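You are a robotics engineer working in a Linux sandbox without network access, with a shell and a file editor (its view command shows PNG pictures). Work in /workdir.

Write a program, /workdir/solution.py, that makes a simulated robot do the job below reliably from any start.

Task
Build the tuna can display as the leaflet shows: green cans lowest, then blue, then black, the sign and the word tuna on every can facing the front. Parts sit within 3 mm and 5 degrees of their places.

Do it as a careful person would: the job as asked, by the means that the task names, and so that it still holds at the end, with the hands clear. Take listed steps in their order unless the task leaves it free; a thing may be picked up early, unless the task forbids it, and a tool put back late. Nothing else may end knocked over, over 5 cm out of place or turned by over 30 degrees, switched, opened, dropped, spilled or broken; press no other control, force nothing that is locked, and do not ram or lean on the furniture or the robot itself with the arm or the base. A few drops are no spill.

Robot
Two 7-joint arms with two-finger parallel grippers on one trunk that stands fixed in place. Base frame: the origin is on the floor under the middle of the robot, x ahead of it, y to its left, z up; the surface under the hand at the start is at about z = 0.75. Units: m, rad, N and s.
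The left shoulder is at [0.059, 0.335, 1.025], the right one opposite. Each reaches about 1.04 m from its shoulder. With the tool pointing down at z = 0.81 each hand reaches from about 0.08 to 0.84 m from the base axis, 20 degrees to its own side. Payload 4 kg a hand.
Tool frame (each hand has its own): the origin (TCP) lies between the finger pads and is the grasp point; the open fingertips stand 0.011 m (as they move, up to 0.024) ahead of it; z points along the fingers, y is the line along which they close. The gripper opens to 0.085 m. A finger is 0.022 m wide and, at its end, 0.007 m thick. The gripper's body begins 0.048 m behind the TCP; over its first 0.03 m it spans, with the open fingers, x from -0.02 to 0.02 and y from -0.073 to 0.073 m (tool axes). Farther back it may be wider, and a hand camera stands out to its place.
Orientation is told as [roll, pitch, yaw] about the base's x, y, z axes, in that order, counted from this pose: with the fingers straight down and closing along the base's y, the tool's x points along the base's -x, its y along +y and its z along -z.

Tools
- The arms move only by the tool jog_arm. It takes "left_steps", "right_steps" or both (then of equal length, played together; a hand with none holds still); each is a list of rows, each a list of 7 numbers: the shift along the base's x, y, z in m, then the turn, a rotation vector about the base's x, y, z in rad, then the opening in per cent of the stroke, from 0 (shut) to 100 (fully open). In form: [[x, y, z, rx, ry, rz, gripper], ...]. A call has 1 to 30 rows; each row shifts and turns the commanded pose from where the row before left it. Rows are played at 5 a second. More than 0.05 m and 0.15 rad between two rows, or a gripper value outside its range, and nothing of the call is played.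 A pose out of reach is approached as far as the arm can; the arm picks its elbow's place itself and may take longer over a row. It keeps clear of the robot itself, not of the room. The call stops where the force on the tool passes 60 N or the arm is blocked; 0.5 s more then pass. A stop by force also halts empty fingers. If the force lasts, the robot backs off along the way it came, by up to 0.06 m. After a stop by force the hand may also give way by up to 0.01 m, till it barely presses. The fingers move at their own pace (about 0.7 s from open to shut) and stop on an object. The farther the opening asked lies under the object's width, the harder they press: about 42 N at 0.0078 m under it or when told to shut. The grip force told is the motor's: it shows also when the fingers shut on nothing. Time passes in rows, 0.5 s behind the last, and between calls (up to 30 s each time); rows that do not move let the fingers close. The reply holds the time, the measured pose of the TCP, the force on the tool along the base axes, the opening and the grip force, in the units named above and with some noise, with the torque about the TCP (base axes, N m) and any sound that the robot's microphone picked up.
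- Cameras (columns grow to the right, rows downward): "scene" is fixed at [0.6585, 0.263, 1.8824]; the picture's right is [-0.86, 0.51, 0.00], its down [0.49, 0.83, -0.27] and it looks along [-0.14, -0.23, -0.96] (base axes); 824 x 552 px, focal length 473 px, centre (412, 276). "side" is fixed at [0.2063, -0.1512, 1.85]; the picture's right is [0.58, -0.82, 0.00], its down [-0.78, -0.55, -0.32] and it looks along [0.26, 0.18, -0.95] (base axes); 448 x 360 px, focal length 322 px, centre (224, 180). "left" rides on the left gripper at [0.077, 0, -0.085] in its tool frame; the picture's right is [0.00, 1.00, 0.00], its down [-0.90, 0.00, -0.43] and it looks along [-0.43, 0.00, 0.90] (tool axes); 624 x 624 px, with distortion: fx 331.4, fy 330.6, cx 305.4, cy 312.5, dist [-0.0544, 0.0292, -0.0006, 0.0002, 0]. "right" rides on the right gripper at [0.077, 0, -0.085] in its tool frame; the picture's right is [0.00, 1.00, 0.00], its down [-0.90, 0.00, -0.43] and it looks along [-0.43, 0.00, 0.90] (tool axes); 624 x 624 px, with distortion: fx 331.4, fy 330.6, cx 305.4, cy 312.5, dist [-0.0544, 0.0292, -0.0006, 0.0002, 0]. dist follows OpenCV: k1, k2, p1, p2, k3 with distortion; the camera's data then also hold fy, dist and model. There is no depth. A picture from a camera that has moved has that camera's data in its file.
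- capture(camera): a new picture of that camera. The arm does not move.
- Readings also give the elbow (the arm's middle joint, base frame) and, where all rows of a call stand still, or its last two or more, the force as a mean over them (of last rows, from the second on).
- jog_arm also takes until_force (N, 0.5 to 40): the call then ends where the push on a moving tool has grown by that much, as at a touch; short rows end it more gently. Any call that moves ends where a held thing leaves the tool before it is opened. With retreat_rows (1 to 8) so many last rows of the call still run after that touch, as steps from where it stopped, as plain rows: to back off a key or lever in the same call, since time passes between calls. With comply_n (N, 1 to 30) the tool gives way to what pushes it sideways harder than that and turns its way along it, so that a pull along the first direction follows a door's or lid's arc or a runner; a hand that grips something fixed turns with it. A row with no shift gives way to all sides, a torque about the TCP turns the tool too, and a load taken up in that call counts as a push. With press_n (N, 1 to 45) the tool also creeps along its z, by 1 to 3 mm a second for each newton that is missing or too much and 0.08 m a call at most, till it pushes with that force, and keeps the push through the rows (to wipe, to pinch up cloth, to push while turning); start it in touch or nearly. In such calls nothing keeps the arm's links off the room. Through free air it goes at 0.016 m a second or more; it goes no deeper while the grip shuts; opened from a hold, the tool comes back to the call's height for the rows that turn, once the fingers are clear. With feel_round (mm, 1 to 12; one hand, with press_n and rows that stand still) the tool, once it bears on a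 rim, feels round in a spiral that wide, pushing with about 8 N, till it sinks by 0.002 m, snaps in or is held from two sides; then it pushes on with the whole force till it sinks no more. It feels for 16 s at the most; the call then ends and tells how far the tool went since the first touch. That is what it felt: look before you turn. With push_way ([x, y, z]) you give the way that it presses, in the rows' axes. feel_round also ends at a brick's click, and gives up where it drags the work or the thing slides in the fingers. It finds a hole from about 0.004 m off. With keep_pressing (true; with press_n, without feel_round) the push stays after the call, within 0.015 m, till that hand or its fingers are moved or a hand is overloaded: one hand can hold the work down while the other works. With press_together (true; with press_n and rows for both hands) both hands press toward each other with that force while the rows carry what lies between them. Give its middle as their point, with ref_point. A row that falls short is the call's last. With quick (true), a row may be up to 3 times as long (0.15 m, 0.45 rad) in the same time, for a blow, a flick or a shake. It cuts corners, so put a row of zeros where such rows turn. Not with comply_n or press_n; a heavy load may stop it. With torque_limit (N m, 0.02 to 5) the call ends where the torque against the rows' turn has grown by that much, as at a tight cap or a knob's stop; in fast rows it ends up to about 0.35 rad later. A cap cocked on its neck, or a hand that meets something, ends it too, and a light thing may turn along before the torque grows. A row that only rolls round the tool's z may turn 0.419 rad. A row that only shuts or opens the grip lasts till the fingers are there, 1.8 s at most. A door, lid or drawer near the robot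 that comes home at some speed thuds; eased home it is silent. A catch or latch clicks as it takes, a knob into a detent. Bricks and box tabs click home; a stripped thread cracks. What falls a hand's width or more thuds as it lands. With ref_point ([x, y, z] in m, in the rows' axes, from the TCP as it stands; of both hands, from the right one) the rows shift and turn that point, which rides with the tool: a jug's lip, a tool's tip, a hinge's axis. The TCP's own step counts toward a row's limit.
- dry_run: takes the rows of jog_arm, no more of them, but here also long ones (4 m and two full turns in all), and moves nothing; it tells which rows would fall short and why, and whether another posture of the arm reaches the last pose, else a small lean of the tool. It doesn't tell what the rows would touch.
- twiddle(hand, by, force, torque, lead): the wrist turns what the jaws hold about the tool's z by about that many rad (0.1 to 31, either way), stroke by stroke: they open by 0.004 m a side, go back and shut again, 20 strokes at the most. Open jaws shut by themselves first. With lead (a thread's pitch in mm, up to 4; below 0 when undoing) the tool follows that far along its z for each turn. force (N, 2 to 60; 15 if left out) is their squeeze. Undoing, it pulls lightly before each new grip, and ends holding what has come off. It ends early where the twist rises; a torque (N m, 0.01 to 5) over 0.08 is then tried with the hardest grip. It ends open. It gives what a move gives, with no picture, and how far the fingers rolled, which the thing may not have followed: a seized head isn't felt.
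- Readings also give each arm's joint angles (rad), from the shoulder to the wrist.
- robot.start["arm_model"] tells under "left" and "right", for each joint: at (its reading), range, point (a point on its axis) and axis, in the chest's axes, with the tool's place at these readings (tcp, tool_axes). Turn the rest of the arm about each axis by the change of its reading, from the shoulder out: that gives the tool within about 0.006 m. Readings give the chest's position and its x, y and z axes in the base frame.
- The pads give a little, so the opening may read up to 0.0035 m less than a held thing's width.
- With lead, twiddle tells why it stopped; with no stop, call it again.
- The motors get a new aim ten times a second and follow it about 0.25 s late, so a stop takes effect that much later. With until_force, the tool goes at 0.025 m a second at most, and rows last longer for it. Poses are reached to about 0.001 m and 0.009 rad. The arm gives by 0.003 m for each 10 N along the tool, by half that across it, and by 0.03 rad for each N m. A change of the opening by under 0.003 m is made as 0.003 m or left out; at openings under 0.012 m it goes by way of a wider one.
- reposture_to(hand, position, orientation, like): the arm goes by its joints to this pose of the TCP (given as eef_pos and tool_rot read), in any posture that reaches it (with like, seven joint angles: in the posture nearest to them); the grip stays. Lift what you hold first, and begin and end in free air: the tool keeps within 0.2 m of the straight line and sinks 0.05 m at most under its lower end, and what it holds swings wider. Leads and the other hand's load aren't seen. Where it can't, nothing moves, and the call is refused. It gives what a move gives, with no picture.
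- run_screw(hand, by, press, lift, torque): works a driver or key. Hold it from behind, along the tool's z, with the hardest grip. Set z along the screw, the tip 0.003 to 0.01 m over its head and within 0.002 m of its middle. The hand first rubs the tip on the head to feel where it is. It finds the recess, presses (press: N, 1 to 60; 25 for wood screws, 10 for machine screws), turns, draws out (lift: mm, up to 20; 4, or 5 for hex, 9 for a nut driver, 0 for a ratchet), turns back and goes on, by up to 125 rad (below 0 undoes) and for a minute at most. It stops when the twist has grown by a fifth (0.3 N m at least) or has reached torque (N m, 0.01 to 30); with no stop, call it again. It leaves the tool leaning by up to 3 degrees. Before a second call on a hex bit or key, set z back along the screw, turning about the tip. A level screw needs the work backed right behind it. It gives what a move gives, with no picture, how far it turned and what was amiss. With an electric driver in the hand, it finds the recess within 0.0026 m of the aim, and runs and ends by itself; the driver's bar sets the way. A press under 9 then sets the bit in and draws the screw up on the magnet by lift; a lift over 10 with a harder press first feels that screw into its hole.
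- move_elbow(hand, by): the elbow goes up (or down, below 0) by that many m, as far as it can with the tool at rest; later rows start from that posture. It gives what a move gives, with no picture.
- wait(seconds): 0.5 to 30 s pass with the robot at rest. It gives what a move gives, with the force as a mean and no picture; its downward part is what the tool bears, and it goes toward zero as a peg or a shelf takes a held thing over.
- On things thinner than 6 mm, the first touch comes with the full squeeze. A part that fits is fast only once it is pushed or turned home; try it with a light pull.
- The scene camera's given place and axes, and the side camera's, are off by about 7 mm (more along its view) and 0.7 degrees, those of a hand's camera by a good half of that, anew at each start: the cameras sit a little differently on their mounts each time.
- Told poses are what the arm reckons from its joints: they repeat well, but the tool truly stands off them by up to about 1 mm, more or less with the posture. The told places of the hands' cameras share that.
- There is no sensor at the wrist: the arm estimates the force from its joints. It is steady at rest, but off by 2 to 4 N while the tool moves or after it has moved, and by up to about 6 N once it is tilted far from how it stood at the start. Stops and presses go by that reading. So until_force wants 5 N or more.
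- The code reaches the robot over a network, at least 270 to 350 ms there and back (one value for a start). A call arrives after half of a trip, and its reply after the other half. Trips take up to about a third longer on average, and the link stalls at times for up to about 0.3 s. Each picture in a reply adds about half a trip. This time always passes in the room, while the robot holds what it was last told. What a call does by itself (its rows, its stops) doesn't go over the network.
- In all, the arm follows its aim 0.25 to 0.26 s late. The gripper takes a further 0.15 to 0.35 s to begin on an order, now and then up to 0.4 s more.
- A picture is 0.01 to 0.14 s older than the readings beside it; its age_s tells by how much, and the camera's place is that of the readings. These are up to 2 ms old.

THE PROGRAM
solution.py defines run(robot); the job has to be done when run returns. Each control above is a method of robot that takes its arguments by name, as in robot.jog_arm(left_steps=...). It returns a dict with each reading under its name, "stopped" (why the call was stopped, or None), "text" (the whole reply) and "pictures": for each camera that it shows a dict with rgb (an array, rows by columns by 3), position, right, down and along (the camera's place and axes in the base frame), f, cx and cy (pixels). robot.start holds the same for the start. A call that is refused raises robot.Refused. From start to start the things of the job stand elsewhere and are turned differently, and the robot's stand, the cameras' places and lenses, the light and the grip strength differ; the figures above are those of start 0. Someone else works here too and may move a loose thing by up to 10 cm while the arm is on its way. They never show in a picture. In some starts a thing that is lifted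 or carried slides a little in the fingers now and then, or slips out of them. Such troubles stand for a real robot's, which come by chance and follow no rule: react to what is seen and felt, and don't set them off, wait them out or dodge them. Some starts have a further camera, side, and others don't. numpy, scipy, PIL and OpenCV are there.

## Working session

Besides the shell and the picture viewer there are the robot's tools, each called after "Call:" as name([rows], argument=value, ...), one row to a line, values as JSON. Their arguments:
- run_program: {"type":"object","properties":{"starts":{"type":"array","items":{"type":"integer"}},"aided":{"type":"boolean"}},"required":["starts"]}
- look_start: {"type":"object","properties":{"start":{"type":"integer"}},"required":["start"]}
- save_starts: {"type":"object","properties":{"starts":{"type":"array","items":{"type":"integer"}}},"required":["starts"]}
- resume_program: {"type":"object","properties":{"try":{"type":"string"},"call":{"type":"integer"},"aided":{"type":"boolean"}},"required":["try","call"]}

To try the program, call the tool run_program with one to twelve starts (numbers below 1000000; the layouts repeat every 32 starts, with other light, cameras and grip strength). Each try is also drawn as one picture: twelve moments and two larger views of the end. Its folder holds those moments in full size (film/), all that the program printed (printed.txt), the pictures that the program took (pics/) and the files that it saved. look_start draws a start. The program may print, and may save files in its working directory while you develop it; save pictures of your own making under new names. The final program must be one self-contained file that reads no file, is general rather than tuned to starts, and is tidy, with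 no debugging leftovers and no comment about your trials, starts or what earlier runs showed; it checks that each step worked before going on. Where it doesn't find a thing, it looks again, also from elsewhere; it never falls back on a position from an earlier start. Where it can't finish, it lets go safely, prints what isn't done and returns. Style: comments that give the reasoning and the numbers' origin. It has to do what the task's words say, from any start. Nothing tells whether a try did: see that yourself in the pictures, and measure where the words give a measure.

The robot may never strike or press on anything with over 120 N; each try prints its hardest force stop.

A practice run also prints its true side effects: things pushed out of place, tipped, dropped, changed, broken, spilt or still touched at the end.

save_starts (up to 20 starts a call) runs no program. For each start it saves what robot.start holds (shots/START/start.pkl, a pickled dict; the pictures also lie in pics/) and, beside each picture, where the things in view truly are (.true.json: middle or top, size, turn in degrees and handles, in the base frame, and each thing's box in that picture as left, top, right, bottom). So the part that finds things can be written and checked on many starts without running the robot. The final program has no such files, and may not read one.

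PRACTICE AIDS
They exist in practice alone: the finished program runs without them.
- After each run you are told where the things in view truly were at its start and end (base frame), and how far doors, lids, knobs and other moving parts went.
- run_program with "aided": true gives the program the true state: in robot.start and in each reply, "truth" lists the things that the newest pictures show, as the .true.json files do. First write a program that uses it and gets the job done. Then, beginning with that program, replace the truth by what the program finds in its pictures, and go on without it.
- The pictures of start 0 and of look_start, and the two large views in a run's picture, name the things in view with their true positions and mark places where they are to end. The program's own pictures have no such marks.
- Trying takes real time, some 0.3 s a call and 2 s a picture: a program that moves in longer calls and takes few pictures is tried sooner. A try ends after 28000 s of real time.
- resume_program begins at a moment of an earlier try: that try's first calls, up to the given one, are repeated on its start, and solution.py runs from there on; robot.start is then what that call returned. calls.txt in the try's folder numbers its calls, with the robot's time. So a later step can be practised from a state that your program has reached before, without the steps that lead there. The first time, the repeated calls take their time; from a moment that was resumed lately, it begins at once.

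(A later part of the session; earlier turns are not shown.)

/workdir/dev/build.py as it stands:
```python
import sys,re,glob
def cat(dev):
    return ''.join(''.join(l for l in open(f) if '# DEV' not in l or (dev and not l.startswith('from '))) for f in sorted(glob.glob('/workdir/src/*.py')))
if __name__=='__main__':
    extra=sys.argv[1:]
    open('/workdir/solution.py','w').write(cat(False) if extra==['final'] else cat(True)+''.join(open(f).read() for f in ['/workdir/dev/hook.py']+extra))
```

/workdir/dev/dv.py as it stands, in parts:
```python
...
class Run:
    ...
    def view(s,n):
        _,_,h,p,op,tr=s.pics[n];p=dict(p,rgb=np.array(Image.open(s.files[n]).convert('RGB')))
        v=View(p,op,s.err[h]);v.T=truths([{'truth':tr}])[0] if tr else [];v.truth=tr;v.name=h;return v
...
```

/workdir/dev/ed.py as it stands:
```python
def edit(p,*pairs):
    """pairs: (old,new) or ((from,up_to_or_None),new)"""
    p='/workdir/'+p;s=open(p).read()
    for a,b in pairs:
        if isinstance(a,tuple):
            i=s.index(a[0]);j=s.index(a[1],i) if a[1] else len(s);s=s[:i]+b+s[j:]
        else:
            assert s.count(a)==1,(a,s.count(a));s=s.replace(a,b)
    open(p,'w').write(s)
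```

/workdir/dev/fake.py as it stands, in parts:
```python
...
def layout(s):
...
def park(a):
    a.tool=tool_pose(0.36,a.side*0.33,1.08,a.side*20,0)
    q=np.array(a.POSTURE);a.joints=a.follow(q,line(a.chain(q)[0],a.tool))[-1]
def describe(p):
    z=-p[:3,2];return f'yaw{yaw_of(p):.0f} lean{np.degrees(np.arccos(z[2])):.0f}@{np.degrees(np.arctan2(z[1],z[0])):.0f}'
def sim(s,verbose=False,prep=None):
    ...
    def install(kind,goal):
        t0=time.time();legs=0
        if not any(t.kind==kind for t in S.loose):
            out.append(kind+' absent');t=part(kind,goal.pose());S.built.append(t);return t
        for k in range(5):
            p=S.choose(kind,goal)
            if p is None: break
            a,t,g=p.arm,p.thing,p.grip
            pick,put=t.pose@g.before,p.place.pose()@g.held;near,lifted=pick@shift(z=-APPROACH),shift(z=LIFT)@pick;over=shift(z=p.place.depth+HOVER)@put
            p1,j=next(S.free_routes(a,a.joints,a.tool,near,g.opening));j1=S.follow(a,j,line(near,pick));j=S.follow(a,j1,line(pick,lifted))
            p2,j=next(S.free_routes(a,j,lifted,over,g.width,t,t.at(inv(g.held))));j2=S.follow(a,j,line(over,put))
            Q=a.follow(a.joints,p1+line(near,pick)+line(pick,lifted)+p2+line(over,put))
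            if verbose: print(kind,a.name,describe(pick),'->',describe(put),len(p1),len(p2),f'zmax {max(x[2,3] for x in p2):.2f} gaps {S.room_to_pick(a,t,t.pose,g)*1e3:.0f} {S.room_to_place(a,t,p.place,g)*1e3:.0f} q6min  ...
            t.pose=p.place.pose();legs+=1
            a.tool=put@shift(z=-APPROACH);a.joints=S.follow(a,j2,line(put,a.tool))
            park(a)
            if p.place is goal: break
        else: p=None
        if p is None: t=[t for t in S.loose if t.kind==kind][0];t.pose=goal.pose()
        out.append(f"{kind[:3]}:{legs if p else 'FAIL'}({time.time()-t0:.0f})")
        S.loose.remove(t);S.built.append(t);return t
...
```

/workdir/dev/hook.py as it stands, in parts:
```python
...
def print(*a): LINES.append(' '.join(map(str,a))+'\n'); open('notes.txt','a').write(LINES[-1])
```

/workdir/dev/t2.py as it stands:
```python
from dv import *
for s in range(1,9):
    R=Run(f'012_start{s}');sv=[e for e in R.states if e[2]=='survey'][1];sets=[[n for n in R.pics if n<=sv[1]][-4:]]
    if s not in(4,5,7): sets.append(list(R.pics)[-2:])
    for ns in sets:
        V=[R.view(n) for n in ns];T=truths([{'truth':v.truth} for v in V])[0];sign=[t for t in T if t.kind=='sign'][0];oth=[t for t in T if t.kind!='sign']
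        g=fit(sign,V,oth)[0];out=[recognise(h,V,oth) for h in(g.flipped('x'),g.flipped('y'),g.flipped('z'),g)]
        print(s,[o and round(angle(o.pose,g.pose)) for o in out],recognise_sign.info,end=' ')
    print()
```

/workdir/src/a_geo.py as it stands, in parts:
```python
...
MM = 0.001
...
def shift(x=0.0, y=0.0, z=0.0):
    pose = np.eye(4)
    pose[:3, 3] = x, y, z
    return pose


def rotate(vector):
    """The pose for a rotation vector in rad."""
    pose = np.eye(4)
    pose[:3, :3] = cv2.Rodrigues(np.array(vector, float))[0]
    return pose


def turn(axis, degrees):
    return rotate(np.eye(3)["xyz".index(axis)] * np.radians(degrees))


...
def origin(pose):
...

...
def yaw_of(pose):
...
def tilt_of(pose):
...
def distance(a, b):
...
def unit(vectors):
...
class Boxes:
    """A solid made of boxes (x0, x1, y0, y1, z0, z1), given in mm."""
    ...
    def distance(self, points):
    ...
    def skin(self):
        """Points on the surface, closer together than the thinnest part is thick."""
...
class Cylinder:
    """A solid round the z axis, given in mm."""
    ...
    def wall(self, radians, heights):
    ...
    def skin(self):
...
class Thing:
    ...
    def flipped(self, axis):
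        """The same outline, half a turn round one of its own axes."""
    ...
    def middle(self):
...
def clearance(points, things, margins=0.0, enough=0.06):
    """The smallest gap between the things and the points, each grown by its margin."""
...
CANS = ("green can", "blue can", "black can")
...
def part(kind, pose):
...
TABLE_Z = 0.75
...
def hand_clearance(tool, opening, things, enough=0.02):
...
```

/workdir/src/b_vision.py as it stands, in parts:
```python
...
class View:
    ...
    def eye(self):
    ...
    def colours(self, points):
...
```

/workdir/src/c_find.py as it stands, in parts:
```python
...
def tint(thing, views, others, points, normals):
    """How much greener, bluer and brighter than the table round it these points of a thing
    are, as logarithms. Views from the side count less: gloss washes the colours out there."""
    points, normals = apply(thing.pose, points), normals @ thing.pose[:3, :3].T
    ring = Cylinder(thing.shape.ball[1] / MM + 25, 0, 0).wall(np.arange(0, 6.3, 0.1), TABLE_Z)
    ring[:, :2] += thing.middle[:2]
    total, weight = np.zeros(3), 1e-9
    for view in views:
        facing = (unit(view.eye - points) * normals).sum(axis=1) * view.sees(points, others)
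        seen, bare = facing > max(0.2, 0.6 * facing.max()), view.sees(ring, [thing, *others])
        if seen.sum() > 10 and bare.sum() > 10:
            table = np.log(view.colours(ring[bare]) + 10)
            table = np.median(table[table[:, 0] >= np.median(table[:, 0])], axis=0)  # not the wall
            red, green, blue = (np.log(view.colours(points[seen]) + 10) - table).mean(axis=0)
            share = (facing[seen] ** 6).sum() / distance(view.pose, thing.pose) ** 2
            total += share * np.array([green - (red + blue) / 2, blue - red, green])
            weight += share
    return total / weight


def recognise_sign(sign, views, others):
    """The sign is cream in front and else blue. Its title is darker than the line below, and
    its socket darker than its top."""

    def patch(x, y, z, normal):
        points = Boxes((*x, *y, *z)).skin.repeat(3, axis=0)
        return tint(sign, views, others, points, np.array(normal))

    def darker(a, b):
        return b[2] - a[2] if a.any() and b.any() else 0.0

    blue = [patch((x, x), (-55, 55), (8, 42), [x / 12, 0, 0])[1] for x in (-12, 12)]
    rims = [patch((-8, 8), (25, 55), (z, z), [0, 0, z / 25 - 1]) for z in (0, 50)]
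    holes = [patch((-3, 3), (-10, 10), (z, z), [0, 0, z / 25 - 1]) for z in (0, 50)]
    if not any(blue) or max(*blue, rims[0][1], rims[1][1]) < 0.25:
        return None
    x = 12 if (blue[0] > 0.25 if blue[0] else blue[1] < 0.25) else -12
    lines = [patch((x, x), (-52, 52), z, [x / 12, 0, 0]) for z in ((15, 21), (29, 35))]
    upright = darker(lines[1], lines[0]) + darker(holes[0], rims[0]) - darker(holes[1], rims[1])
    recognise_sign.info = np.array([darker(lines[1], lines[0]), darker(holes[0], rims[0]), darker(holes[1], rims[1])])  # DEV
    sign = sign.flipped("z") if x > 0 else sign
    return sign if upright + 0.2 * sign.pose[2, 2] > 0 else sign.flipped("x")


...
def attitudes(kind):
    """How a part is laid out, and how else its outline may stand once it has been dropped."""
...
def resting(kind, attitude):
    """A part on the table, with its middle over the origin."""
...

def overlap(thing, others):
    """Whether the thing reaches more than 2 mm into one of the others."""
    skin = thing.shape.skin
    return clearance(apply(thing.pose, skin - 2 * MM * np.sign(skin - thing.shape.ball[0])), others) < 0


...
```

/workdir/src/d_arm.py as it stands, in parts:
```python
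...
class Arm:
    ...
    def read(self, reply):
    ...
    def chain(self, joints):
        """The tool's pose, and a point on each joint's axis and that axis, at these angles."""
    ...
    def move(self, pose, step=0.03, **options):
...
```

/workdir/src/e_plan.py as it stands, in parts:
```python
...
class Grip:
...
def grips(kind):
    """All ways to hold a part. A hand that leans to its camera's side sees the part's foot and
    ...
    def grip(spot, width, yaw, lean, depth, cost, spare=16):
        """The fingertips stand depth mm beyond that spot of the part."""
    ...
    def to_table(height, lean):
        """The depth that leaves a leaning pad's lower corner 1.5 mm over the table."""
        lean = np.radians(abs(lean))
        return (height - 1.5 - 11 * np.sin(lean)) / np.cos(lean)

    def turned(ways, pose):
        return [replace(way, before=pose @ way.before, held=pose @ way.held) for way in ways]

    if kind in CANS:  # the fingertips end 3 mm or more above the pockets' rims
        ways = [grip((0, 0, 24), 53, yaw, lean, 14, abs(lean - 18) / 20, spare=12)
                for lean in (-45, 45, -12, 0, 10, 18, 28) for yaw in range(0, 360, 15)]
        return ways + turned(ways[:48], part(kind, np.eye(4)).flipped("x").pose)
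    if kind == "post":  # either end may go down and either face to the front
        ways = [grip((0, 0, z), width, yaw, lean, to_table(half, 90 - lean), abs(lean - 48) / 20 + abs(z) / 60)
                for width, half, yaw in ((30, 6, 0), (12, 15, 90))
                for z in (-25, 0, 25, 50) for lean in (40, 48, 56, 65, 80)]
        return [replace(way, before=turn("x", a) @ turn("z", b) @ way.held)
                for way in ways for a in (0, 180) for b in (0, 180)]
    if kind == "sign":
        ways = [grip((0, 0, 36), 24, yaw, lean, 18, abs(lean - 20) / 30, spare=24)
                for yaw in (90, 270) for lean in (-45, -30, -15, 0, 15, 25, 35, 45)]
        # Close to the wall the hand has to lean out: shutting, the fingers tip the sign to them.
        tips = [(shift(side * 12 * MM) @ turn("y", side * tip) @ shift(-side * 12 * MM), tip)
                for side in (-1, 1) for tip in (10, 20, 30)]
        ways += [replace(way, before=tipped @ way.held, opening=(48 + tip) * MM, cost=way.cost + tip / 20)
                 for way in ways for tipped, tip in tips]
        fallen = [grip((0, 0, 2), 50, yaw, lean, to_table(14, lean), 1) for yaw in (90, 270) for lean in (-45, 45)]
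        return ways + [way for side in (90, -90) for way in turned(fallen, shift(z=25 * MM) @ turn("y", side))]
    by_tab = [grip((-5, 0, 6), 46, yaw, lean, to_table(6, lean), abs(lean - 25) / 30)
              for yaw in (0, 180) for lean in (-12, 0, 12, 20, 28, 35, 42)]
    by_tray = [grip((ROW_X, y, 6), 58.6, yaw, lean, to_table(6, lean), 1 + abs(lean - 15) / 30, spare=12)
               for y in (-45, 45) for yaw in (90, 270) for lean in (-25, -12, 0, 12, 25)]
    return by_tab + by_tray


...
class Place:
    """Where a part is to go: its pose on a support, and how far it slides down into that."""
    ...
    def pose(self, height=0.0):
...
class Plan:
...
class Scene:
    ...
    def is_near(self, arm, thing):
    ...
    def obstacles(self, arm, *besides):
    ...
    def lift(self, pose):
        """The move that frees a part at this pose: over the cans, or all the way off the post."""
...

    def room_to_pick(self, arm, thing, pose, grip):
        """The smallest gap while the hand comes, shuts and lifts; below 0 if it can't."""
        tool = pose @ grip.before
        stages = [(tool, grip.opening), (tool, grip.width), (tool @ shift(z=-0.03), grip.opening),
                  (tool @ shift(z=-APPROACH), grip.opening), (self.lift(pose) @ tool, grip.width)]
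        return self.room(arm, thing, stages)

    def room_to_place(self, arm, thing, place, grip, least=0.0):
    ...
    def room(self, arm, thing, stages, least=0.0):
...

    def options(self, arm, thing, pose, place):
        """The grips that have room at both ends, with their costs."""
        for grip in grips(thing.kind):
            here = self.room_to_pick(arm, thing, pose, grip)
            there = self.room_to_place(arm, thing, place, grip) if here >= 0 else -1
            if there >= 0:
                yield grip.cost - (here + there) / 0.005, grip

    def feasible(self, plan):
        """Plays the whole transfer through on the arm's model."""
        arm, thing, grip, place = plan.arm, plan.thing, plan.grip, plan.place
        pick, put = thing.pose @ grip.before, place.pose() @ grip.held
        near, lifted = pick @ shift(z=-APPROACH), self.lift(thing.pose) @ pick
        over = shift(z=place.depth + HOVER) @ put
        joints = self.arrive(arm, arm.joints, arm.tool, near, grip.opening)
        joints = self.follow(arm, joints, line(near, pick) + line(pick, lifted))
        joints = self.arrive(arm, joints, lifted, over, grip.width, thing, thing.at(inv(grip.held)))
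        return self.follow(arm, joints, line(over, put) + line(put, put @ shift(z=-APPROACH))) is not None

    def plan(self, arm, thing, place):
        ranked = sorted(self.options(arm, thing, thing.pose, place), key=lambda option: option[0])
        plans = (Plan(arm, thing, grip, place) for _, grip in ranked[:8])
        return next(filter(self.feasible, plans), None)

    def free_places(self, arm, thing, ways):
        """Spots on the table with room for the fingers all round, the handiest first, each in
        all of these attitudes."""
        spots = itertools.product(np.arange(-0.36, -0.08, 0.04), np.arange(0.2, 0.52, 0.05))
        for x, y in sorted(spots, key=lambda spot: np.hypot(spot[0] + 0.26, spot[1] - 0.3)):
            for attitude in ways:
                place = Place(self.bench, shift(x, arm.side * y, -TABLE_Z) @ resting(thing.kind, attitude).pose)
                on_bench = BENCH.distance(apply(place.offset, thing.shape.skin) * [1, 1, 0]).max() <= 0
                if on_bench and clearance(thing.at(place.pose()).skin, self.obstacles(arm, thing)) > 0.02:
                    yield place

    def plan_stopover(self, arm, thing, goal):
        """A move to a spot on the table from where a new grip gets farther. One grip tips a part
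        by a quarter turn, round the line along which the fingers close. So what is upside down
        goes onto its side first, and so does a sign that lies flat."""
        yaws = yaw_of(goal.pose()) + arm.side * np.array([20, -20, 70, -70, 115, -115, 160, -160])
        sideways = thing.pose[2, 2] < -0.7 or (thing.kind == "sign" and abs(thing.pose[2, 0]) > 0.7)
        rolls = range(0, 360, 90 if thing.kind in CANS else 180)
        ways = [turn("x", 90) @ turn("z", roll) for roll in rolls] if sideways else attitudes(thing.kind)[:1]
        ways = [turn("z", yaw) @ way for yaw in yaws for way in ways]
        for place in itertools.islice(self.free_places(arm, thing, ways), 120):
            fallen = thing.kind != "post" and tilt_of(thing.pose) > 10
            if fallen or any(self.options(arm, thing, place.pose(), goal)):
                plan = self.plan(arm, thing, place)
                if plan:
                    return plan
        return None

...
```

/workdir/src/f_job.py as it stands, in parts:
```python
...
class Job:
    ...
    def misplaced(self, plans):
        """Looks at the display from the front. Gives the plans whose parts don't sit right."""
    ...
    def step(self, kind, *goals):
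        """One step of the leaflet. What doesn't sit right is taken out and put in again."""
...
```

```bash
cd /workdir/dev && python3 - <<'E'
from ed import edit
edit('src/e_plan.py',
(('    def options(','    def feasible('),''),
(('    def plan(self','    def free_places('),'''    def fitting_grips(self, arm, thing, place):
        """The grips that have room at the place, each with that room."""
        rooms = [(grip, self.room_to_place(arm, thing, place, grip)) for grip in grips(thing.kind)]
        return [(grip, room) for grip, room in rooms if room >= 0]

    def plan(self, arm, thing, place, fitting):
        """The best of the fitting grips that has room where the thing lies and can be played."""
        rooms = [(grip, there, self.room_to_pick(arm, thing, grip)) for grip, there in fitting]
        ranked = sorted(rooms, key=lambda option: option[0].cost - sum(option[1:]) / 0.005)
        plans = [Plan(arm, thing, grip, place) for grip, _, here in ranked if here >= 0]
        return next(filter(self.feasible, plans[:10]), None)

'''),
(('    def plan_stopover(',None),'''    def plan_stopover(self, arm, thing, goal, fitting):
        """A move to a spot on the table from where a new grip gets farther. One grip tips a part
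        by a quarter turn, round the line along which the fingers close. So what is upside down
        goes onto its side first, and so does a sign that lies flat."""
        yaws = yaw_of(goal.pose()) + arm.side * np.array([20, -20, 70, -70, 115, -115, 160, -160])
        fallen = thing.kind != "post" and tilt_of(thing.pose) > 10
        sideways = fallen and (thing.pose[2, 2] < -0.7 or (thing.kind == "sign" and abs(thing.pose[2, 0]) > 0.7))
        rolls = range(0, 360, 90 if thing.kind in CANS else 180)
        ways = [turn("x", 90) @ turn("z", roll) for roll in rolls] if sideways else attitudes(thing.kind)[:1]
        ways = [turn("z", yaw) @ way for yaw in yaws for way in ways]
        for place in itertools.islice(self.free_places(arm, thing, ways), 100):
            now, thing.pose = thing.pose, place.pose()
            leads_on = fallen or any(self.plan(other, thing, goal, fitting[other]) for other in self.arms)
            thing.pose = now
            plan = leads_on and self.plan(arm, thing, place, self.fitting_grips(arm, thing, place))
            if plan:
                return plan
        return None

    def choose(self, kind, goal):
        """The next move toward having a part of this kind at the goal, or None. The arm on the
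        part's own side is asked first, for the other one would have to reach over the display."""
        things = sorted((thing for thing in self.loose if thing.kind == kind),
                        key=lambda thing: distance(thing.pose, goal.pose()))
        for thing in things:
            near, far = sorted(self.arms, key=lambda arm: not self.is_near(arm, thing))
            fitting = {arm: self.fitting_grips(arm, thing, goal) for arm in self.arms}
            plan = (self.plan(near, thing, goal, fitting[near])
                    or self.plan_stopover(near, thing, goal, {**fitting, far: []})
                    or self.plan(far, thing, goal, fitting[far])
                    or self.plan_stopover(near, thing, goal, fitting)
                    or self.plan_stopover(far, thing, goal, fitting))
            if plan:
                return plan
        return None


'''),
('''    def room_to_pick(self, arm, thing, pose, grip):''','''    def room_to_pick(self, arm, thing, grip):'''),
("tool = pose @ grip.before\n","tool = thing.pose @ grip.before\n"),
("self.lift(pose) @ tool","self.lift(thing.pose) @ tool"))
edit('src/c_find.py',
("        points = Boxes((*x, *y, *z)).skin.repeat(3, axis=0)\n","        points = np.array(list(itertools.product(*(np.linspace(*span, 9) * MM for span in (x, y, z)))))\n"),
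("np.linspace(*span, 9) * MM for span in (x, y, z)","np.arange(a, b + 1) * MM for a, b in (x, y, z)"),
("((15, 21), (29, 35))","((15, 22), (28, 35))"),("upright + 0.2 * sign","upright + 0.15 * sign"),
('''        if seen.sum() > 10 and bare.sum() > 10:
            table = np.log(view.colours(ring[bare]) + 10)
''','''        if seen.sum() > 10 and bare.sum() > 5:
            table = np.log(view.colours(ring[bare]) + 10)
'''),
('''    ring = Cylinder(thing.shape.ball[1] / MM + 25, 0, 0).wall(np.arange(0, 6.3, 0.1), TABLE_Z)
''','''    radius = thing.shape.ball[1] + (0.025 if thing.middle[2] < TABLE_Z + 0.03 else 0.09)
    ring = Cylinder(radius / MM, 0, 0).wall(np.arange(0, 6.3, 0.1), TABLE_Z)
'''))
s=open('fake.py').read().replace("S.room_to_pick(a,t,t.pose,g)","S.room_to_pick(a,t,g)");open('fake.py','w').write(s)
E
python3 t2.py; cat > tfall.py <<'E'
from fake import *
for s in map(int,sys.argv[1:]):
    rng=np.random.default_rng(s);info=[]
    def prep(S):
        for k,att in (('green can',turn('y',90)@turn('z',rng.uniform(0,360))),('blue can',turn('y',90)@turn('z',rng.uniform(0,360))),('black can',turn('y',180)),('sign',turn('y',rng.choice([90,-90]))),('post',turn('x',90))):
            t=[t for t in S.loose if t.kind==k][0];m=t.middle
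            while True:
                t.pose=shift(*m[:2]+rng.uniform(-.05,.05,2)-[.06*(k=='sign'),0])@resting(k,turn('z',rng.uniform(0,360))@att).pose
                if clearance(t.skin,S.obstacles(S.arms[0],t))>.002: break
    sim(s,False,prep)
E
(timeout 560 python3 tfall.py 0 1 2 3 > f1.out 2>&1 &) ; timeout 500 python3 tfall.py 9 10 11 12 > f2.out 2>&1; sleep 20; cat f1.out f2.out
```

```text
1 [0, 0, 0, 0] [0.22 0.   0.01] 1 [0, 0, 0, 0] [0.   0.   0.02] 
2 [0, 0, 0, 0] [0.19 0.   0.  ] 2 [0, 0, 0, 0] [ 0.33  0.   -0.03] 
3 [0, 0, 0, 0] [ 0.17  0.   -0.15] 3 [0, 0, 0, 0] [0.35 0.   0.  ] 
4 [0, 0, 0, 0] [ 0.    0.   -0.04] 
5 [0, 0, 0, 0] [0.17 0.   0.03] 
6 [0, 0, 0, 0] [0.16 0.   0.  ] 6 [0, 0, 0, 0] [ 0.32  0.   -0.01] 
7 [0, 0, 0, 0] [ 0.17  0.   -0.05] 
8 [0, 0, 0, 0] [ 0.23  0.   -0.01] 8 [0, 0, 0, 0] [0.   0.   0.01] 
```

```bash
cd /workdir/dev && pkill -f tfall; sed -i 's/sim(s,False,prep)/sim(s,len(sys.argv)==2,prep)/' tfall.py; timeout -s INT 100 python3 -u tfall.py 0 2>&1 | grep -v "^    " | cut -c1-150 | head -30
```

```text
post right yaw136 lean42@136 -> yaw84 lean48@-96 31 27 zmax 0.91 gaps 8 8 q6min 0.20 [ 0.72  1.51 -0.15  0.2  -0.85] [-0.01  1.6  -1.21  0.85 -0.95]
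green can left yaw29 lean18@-151 -> yaw54 lean18@-126 12 21 zmax 0.93 gaps 8 3 q6min 0.46 [0.09 1.72 0.37 0.46 2.02] [0.12 1.27 0.26 1.   1.28]
Traceback (most recent call last):
  File "/workdir/dev/tfall.py", line 10, in <module>
  File "/workdir/dev/fake.py", line 49, in sim
  File "/workdir/dev/fake.py", line 30, in install
  File "/workdir/src/e_plan.py", line 251, in choose
  File "/workdir/src/e_plan.py", line 237, in plan_stopover
  File "/workdir/src/e_plan.py", line 202, in fitting_grips
  File "/workdir/src/e_plan.py", line 177, in room_to_place
  File "/workdir/src/e_plan.py", line 184, in room
  File "/workdir/src/a_geo.py", line 396, in hand_clearance
  File "/workdir/src/a_geo.py", line 239, in clearance
KeyboardInterrupt
```

```bash
cd /workdir/dev && python3 - <<'E'
from ed import edit
edit('src/e_plan.py',
(('    def fitting_grips(','    def free_places('),'''    def plan(self, arm, thing, place, choice):
        """The best grip of this choice that has room at both ends and can be played, or None."""
        options = []
        for grip in choice:
            here = self.room_to_pick(arm, thing, grip)
            there = self.room_to_place(arm, thing, place, grip) if here >= 0 else -1
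            if there >= 0:
                options.append((grip.cost - (here + there) / 0.005, Plan(arm, thing, grip, place)))
        options.sort(key=lambda option: option[0])
        return next((plan for _, plan in options[:10] if self.feasible(plan)), None)

'''),
('''        for place in itertools.islice(self.free_places(arm, thing, ways), 100):
''','''        taking = [grip for grip in grips(thing.kind) if self.room_to_pick(arm, thing, grip) >= 0]
        for place in itertools.islice(self.free_places(arm, thing, ways), 100 if taking else 0):
'''),
("self.plan(arm, thing, place, self.fitting_grips(arm, thing, place))","self.plan(arm, thing, place, taking)"),
("            fitting = {arm: self.fitting_grips(arm, thing, goal) for arm in self.arms}\n",
'''            fitting = {arm: [grip for grip in grips(kind) if self.room_to_place(arm, thing, goal, grip) >= 0]
                       for arm in self.arms}
'''))
E
timeout -s INT 200 python3 -u tfall.py 0 2>&1 | grep -v "^    " | cut -c1-100 | head -30
```

```text
post right yaw136 lean42@136 -> yaw84 lean48@-96 31 27 zmax 0.91 gaps 8 8 q6min 0.20 [ 0.72  1.51 -0
green can left yaw29 lean18@-151 -> yaw54 lean18@-126 12 21 zmax 0.93 gaps 8 3 q6min 0.46 [0.09 1.72
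green can right yaw-31 lean48@-50 -> yaw-56 lean45@124 21 30 zmax 0.88 gaps 5 4 q6min 0.02 [-0.3   0
green can left yaw-82 lean18@98 -> yaw-66 lean18@114 35 14 zmax 0.84 gaps 8 3 q6min 0.71 [ 0.51  1.7
green can right yaw-146 lean18@34 -> yaw54 lean18@-126 18 26 zmax 0.88 gaps 8 3 q6min 0.75 [ 0.43  1
green can left yaw-63 lean18@117 -> yaw-66 lean18@114 37 13 zmax 0.84 gaps 8 3 q6min 0.73 [ 0.58  1.
long shelf left yaw1 lean35@-179 -> yaw-6 lean35@174 15 22 zmax 0.98 gaps 8 6 q6min 0.05 [-0.07  1.5
blue can right yaw93 lean18@-87 -> yaw-6 lean18@174 34 46 zmax 0.87 gaps 8 2 q6min 0.49 [ 0.43  1.86
Traceback (most recent call last):
  File "/workdir/dev/tfall.py", line 10, in <module>
  File "/workdir/dev/fake.py", line 49, in sim
  File "/workdir/dev/fake.py", line 30, in install
  File "/workdir/src/e_plan.py", line 255, in choose
  File "/workdir/src/e_plan.py", line 237, in plan_stopover
  File "/workdir/src/e_plan.py", line 209, in plan
  File "/workdir/src/e_plan.py", line 209, in <genexpr>
  File "/workdir/src/e_plan.py", line 197, in feasible
  File "/workdir/src/e_plan.py", line 159, in arrive
  File "/workdir/src/e_plan.py", line 159, in <genexpr>
  File "/workdir/src/e_plan.py", line 152, in free_routes
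  File "/workdir/src/e_plan.py", line 152, in <genexpr>
  File "/workdir/src/e_plan.py", line 147, in gap
  File "/workdir/src/a_geo.py", line 396, in hand_clearance
  File "/workdir/src/a_geo.py", line 239, in clearance
KeyboardInterrupt
```

```bash
cd /workdir/dev && python3 - <<'E'
from ed import edit
edit('src/e_plan.py',
('''        ways = [grip((0, 0, 24), 53, yaw, lean, 14, abs(lean - 18) / 20, spare=12)
                for lean in (-45, 45, -12, 0, 10, 18, 28) for yaw in range(0, 360, 15)]
        return ways + turned(ways[:48], part(kind, np.eye(4)).flipped("x").pose)
''','''        ways = [grip((0, 0, 24), 53, yaw, lean, 14, abs(lean - 18) / 20, spare=12)
                for lean in (-90, -58, 45, -12, 0, 10, 18, 28) for yaw in range(0, 360, 15)]
        return ways + turned(ways[:72], part(kind, np.eye(4)).flipped("x").pose)  # for a fallen one
'''),
("for yaw in (90, 270) for lean in (-45, 45)]","for yaw in (90, 270)\n                  for lean in (-45, 0, 30, 45)]"),
("for lean in (-45, -30, -15, 0, 15, 25, 35, 45)]","for lean in (-58, -45, -30, -15, 0, 15, 25, 35, 45)]"),
(('    def plan(self','    def free_places('),'''    def options(self, arm, thing, place, choice):
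        """Plans with the grips of this choice that have room at both ends, the best first."""
        options = []
        for grip in choice:
            here = self.room_to_pick(arm, thing, grip)
            there = self.room_to_place(arm, thing, place, grip) if here >= 0 else -1
            if there >= 0:
                options.append((grip.cost - (here + there) / 0.005, Plan(arm, thing, grip, place)))
        return [plan for _, plan in sorted(options, key=lambda option: option[0])]

'''),
(('    def plan_stopover(',None),'''    def plan_stopover(self, arm, thing, ways, next_move):
        """A move to a spot on the table, in one of these attitudes, from where there is a next move."""
        ways = [turn("z", arm.side * yaw) @ way for yaw in (20, -20, 70, -70, 115, -115, 160, -160) for way in ways]
        taking = [grip for grip in grips(thing.kind) if self.room_to_pick(arm, thing, grip) >= 0]
        places = itertools.islice(self.free_places(arm, thing, ways), 100 if taking else 0)
        for plans in itertools.islice(filter(None, (self.options(arm, thing, p, taking) for p in places)), 20):
            plan = next(filter(self.feasible, plans[:3]), None)
            if plan:
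                now, thing.pose = thing.pose, plan.place.pose()
                leads_on, thing.pose = next_move(), now
                if leads_on:
                    return plan
        return None

    def plan_righting(self, arm, thing):
        """One grip tips a part by a quarter turn, round the line along which the fingers close. So
        what is upside down goes onto its side first, and so does a sign that lies flat."""
        if thing.pose[2, 2] < -0.7 or (thing.kind == "sign" and abs(thing.pose[2, 0]) > 0.7):
            ways = [turn("x", 90) @ turn("z", roll) for roll in range(0, 360, 90 if thing.kind in CANS else 180)]
            return self.plan_stopover(arm, thing, ways, lambda: self.plan_righting(arm, thing))
        return self.plan_stopover(arm, thing, [np.eye(4)], lambda: True)

    def plan_move(self, thing, goal):
        """The next move toward having this part at the goal, or None. The arm on the part's own
        side is asked first, for the other one would have to reach over the display."""
        near, far = sorted(self.arms, key=lambda arm: not self.is_near(arm, thing))
        if thing.kind != "post" and tilt_of(thing.pose) > 45:
            as_it_is = [levelled(thing)]
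            return (self.plan_righting(near, thing)
                    or self.plan_stopover(near, thing, as_it_is, lambda: self.plan_righting(near, thing))
                    or self.plan_righting(far, thing))
        fitting = {arm: [grip for grip in grips(thing.kind) if self.room_to_place(arm, thing, goal, grip) >= 0]
                   for arm in self.arms}

        def direct(arm):
            return next(filter(self.feasible, self.options(arm, thing, goal, fitting[arm])[:10]), None)

        laid_out = attitudes(thing.kind)[:1]
        return (direct(near)
                or (fitting[near] and self.plan_stopover(near, thing, laid_out, lambda: direct(near)))
                or direct(far)
                or self.plan_stopover(near, thing, laid_out, lambda: direct(far))
                or self.plan_stopover(far, thing, laid_out, lambda: direct(far)))

    def choose(self, kind, goal):
        things = sorted((thing for thing in self.loose if thing.kind == kind),
                        key=lambda thing: distance(thing.pose, goal.pose()))
        return next(filter(None, (self.plan_move(thing, goal) for thing in things)), None)


'''))
edit('src/c_find.py',('def overlap(','''def levelled(thing):
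    """The attitude in which a tilted part would come to rest on the table."""
    up = thing.pose[2, :3]
    rolls = thing.kind in CANS and abs(up[2]) < 0.7
    up = thing.pose[:3, :3] @ unit(up * ([1, 1, 0] if rolls else abs(up) == abs(up).max()))
    return rotate(unit(np.cross(up, [0, 0, 1])) * np.arccos(min(up[2], 1))) @ thing.pose


def overlap('''))
E
(timeout 560 python3 -u tfall.py 0 1 2 3 4 5 > f1.out 2>&1 &) ; timeout 560 python3 -u tfall.py 9 10 11 12 13 14 > f2.out 2>&1; cat f1.out f2.out | sed 's/[a-z]*:1([0-9]) //g'
```

```text
0 gre:2(4) blu:2(5) bla:4(11) sig:FAIL(0)
1 gre:2(5) blu:2(4) bla:3(5) sig:FAIL(0)
2 gre:2(3) blu:2(15) blu:2(4) bla:3(6) sig:FAIL(0)
3 pos:FAIL(2) gre:2(14) blu:2(5) bla:3(6) sig:FAIL(0)
4 gre:2(4) lon:2(5) blu:2(13) blu:2(9) bla:3(33) sig:FAIL(0)
5 pos:FAIL(6) gre:2(5) blu:2(9) blu:2(5) bla:3(19) sig:FAIL(0)
9 gre:2(2) lon:2(3) blu:2(14) blu:2(4) bla:3(5) sig:FAIL(0)
10 gre:2(2) lon:2(2) blu:2(8) bla:2(15) bla:3(4) sig:FAIL(0)
11 gre:2(4) blu:2(5) bla:3(5) sig:FAIL(0)
12 gre:2(4) lon:2(6) blu:2(5) bla:3(99) sig:FAIL(0)
13 gre:2(28) gre:2(4) blu:2(4) sho:FAIL(0) bla:3(6) sig:FAIL(0)
14 pos:FAIL(7) gre:2(4) blu:2(13) blu:2(4) bla:3(6) sig:FAIL(0)
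```

```bash
cd /workdir/dev && cat > t.py <<'E'
from fake import *
S=layout(0)
for a in S.arms: park(a)
t=[t for t in S.loose if t.kind=='sign'][0];S.loose=[t];t.pose=shift(.6,-.3)@resting('sign',turn('y',90)).pose
for g in grips('sign')[-16:]:
    tool=t.pose@g.before;print(describe(tool),origin(tool)*1000,S.room_to_pick(S.arms[1],t,g),hand_clearance(tool,g.width,[S.bench]),hand_clearance(tool,g.opening,[S.bench]))
E
python3 t.py | tail -8
```

```text
yaw90 lean45@90 [ 600.  -289.6  774.4] 0.008 0.0004999999999999458 0.0031242850057542357
yaw90 lean0@-180 [ 600.   -300.    772.89] 0.008 0.0005000000000000568 0.004211299446669981
yaw90 lean30@-90 [ 600.   -306.65  775.52] 0.007906225206406974 0.0005000000000000568 0.003714079601867316
yaw90 lean45@-90 [ 600.  -310.4  774.4] -1.0 0.0004999999999999458 0.0031242850057542357
yaw-90 lean45@-90 [ 600.  -310.4  774.4] -1.0 0.0004999999999999458 0.0031242850057542357
yaw-90 lean0@-180 [ 600.   -300.    772.89] 0.008 0.0005000000000000568 0.004211299446669981
yaw-90 lean30@90 [ 600.   -293.35  775.52] 0.008 0.0005000000000000568 0.003714079601867316
yaw-90 lean45@90 [ 600.  -289.6  774.4] 0.008 0.0004999999999999458 0.0031242850057542357
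```

```bash
cd /workdir/dev && cat >> t.py <<'E'
a=S.arms[1]
pl=next(S.free_places(a,t,[turn('x',90)]),None);print(pl and pl.pose())
print([round(S.room_to_place(a,t,pl,g),3) for g in grips('sign')[-16:]])
p=S.plan_righting(a,t);print(p is not None)
t.pose=pl.pose();print([round(S.room_to_pick(a,t,g),3) for g in grips('sign')[:18]])
p=S.plan_righting(a,t);print(p is not None)
E
python3 t.py | tail -8; timeout 100 python3 tfall.py 11 | tail -4 | cut -c1-150
```

```text
[[ 1.    0.    0.    0.63]
 [ 0.    0.   -1.   -0.26]
 [ 0.    1.    0.    0.81]
 [ 0.    0.    0.    1.  ]]
[-1.0, -1.0, -1.0, -1.0, -1.0, -1.0, -1.0, -1.0, 0.008, -1.0, -1.0, -1.0, -1.0, -1.0, -1.0, 0.008]
True
[-1.0, -1.0, -1.0, -1.0, -1.0, -1.0, -1.0, -1.0, -1.0, -1.0, -1.0, -1.0, -1.0, -1.0, -1.0, -1.0, -1.0, -1.0]
True
black can right yaw110 lean35@-48 -> yaw145 lean58@145 34 23 zmax 0.84 gaps 4 8 q6min 0.03 [ 0.45  0.98 -0.75  1.63 -0.91] [ 0.88  2.25 -0.64 -0.32 -0
black can right yaw40 lean18@-140 -> yaw54 lean18@-126 40 15 zmax 0.91 gaps 8 3 q6min 0.51 [ 0.36  1.98 -1.09  0.51 -1.39] [ 0.51  1.71 -0.69  0.72 -2
black can right yaw-43 lean18@137 -> yaw-66 lean18@114 12 22 zmax 0.95 gaps 8 3 q6min 0.51 [0.14 1.68 0.32 0.51 1.94] [0.13 1.02 0.2  1.34 1.16]
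11 pos:1(3) gre:2(5) gre:1(2) gre:1(3) gre:1(3) lon:1(1) blu:2(6) blu:1(3) blu:1(3) sho:1(1) bla:3(6) bla:1(2) sig:FAIL(0)
```

```bash
cd /workdir/dev && python3 - <<'E'
from ed import edit
edit('src/e_plan.py',
(('        # Close to the wall the hand','    by_tab = '),'''        flat = [grip((0, 0, 14), 50, yaw, lean, to_table(14, lean), 1)
                for yaw in (90, 270) for lean in (-45, 0, 30, 45)]
        flat += tipping(flat, (15, 20))
        faces = [shift(z=25 * MM) @ turn("y", side) @ shift(z=-12 * MM) for side in (90, -90)]
        return ways + tipping(ways, (10, 20, 30)) + turned(flat, faces[0]) + turned(flat, faces[1])
'''),
('''    if kind in CANS:  # the fingertips''','''    def tipping(ways, tips):
        """Close to the wall the hand has to lean out: shutting, the fingers tip the part to them."""
        return [replace(way, opening=min(way.opening + (24 + tip) * MM, 0.078), cost=way.cost + tip / 20,
                        before=shift(edge) @ turn("y", np.sign(edge) * tip) @ shift(-edge) @ way.held)
                for way in ways for edge in (-way.width / 2, way.width / 2) for tip in tips]

    if kind in CANS:  # the fingertips'''),
("way.opening + (24 + tip) * MM, 0.078","way.opening + tip * MM, 0.078"),
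("laid_out = attitudes(thing.kind)[:1]",'laid_out = attitudes("post") if thing.kind == "post" else [np.eye(4)]'),
(('    def choose(',None),'''    def plan_clearing(self, thing):
        """A move that takes a neighbour out of the fingers' way, or None."""
        gaps = {other: clearance(thing.skin, [other]) for other in self.loose if other is not thing}
        for other, arm in itertools.product(sorted(gaps, key=gaps.get), self.arms):
            if gaps[other] < 0.05 and self.is_near(arm, other):
                plan = self.plan_stopover(arm, other, [levelled(other)], lambda: clearance(thing.skin, [other]) > 0.05)
                if plan:
                    return plan
        return None

    def choose(self, kind, goal):
        things = sorted((thing for thing in self.loose if thing.kind == kind),
                        key=lambda thing: distance(thing.pose, goal.pose()))
        moves = (self.plan_move(thing, goal) for thing in things)
        return next(filter(None, itertools.chain(moves, map(self.plan_clearing, things))), None)


'''))
E
python3 build.py; (timeout 400 python3 -u tfall.py 0 1 3 5 > f1.out 2>&1 &) ; timeout 400 python3 -u tfall.py 9 11 13 14 > f2.out 2>&1; cat f1.out f2.out | sed 's/[a-z]*:1([0-9]) //g'
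```

```text
0 gre:2(3) blu:2(5) bla:4(12) sig:FAIL(0)
1 gre:2(5) blu:2(4) bla:3(5) sig:FAIL(0)
3 pos:FAIL(2) gre:2(14) blu:2(5) bla:3(6) sig:FAIL(0)
5 pos:2(6) gre:2(5) blu:2(8) blu:2(5) bla:3(17) sig:FAIL(0)
9 gre:2(2) lon:2(3) blu:2(13) blu:2(3) bla:3(5) sig:FAIL(0)
11 gre:2(4) blu:2(5) bla:3(5) sig:FAIL(0)
```

```bash
cd /workdir/dev && cat > t.py <<'E'
from fake import *
S=layout(1)
for a in S.arms: park(a)
a=S.arms[1]
t=[t for t in S.loose if t.kind=='sign'][0];S.loose=[t];goal=Place(S.built[0],shift(z=0.158),0.02)
for x in(.7,.8,.845):
  for f in(90,-90):
    t.pose=shift(x,-.3)@resting('sign',turn('z',8)@turn('y',f)).pose;t0=time.time()
    p=S.choose('sign',goal)
    print(x,f,sum(S.room_to_pick(a,t,g)>=0 for g in grips('sign')),p and describe(t.pose@p.grip.before),time.time()-t0)
E
timeout 300 python3 t.py; grep -n "sign" tfall.py | cut -c1-50
```

```text
0.7 90 5 yaw98 lean45@98 0.6845760345458984
0.7 -90 5 yaw98 lean45@98 7.269127368927002
0.8 90 0 None 0.05910682678222656
0.8 -90 0 None 0.11449146270751953
0.845 90 0 None 0.04501056671142578
0.845 -90 0 None 0.09952855110168457
5:        for k,att in (('green can',turn('y',90)@
8:                t.pose=shift(*m[:2]+rng.uniform(
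```

```bash
cd /workdir/dev && sed -i 's/50, yaw, lean, to_table(14, lean)/50, yaw, lean, to_table(12, lean)/' ../src/e_plan.py && timeout 400 python3 t.py; python3 build.py
```

```text
0.7 90 15 yaw98 lean45@98 0.8253722190856934
0.7 -90 15 yaw98 lean45@98 8.159342765808105
0.8 90 6 yaw-82 lean36@129 0.7873969078063965
0.8 -90 6 yaw98 lean48@117 8.60694932937622
0.845 90 4 yaw98 lean15@-172 2.7178852558135986
0.845 -90 4 yaw98 lean15@-172 2.879223108291626
```

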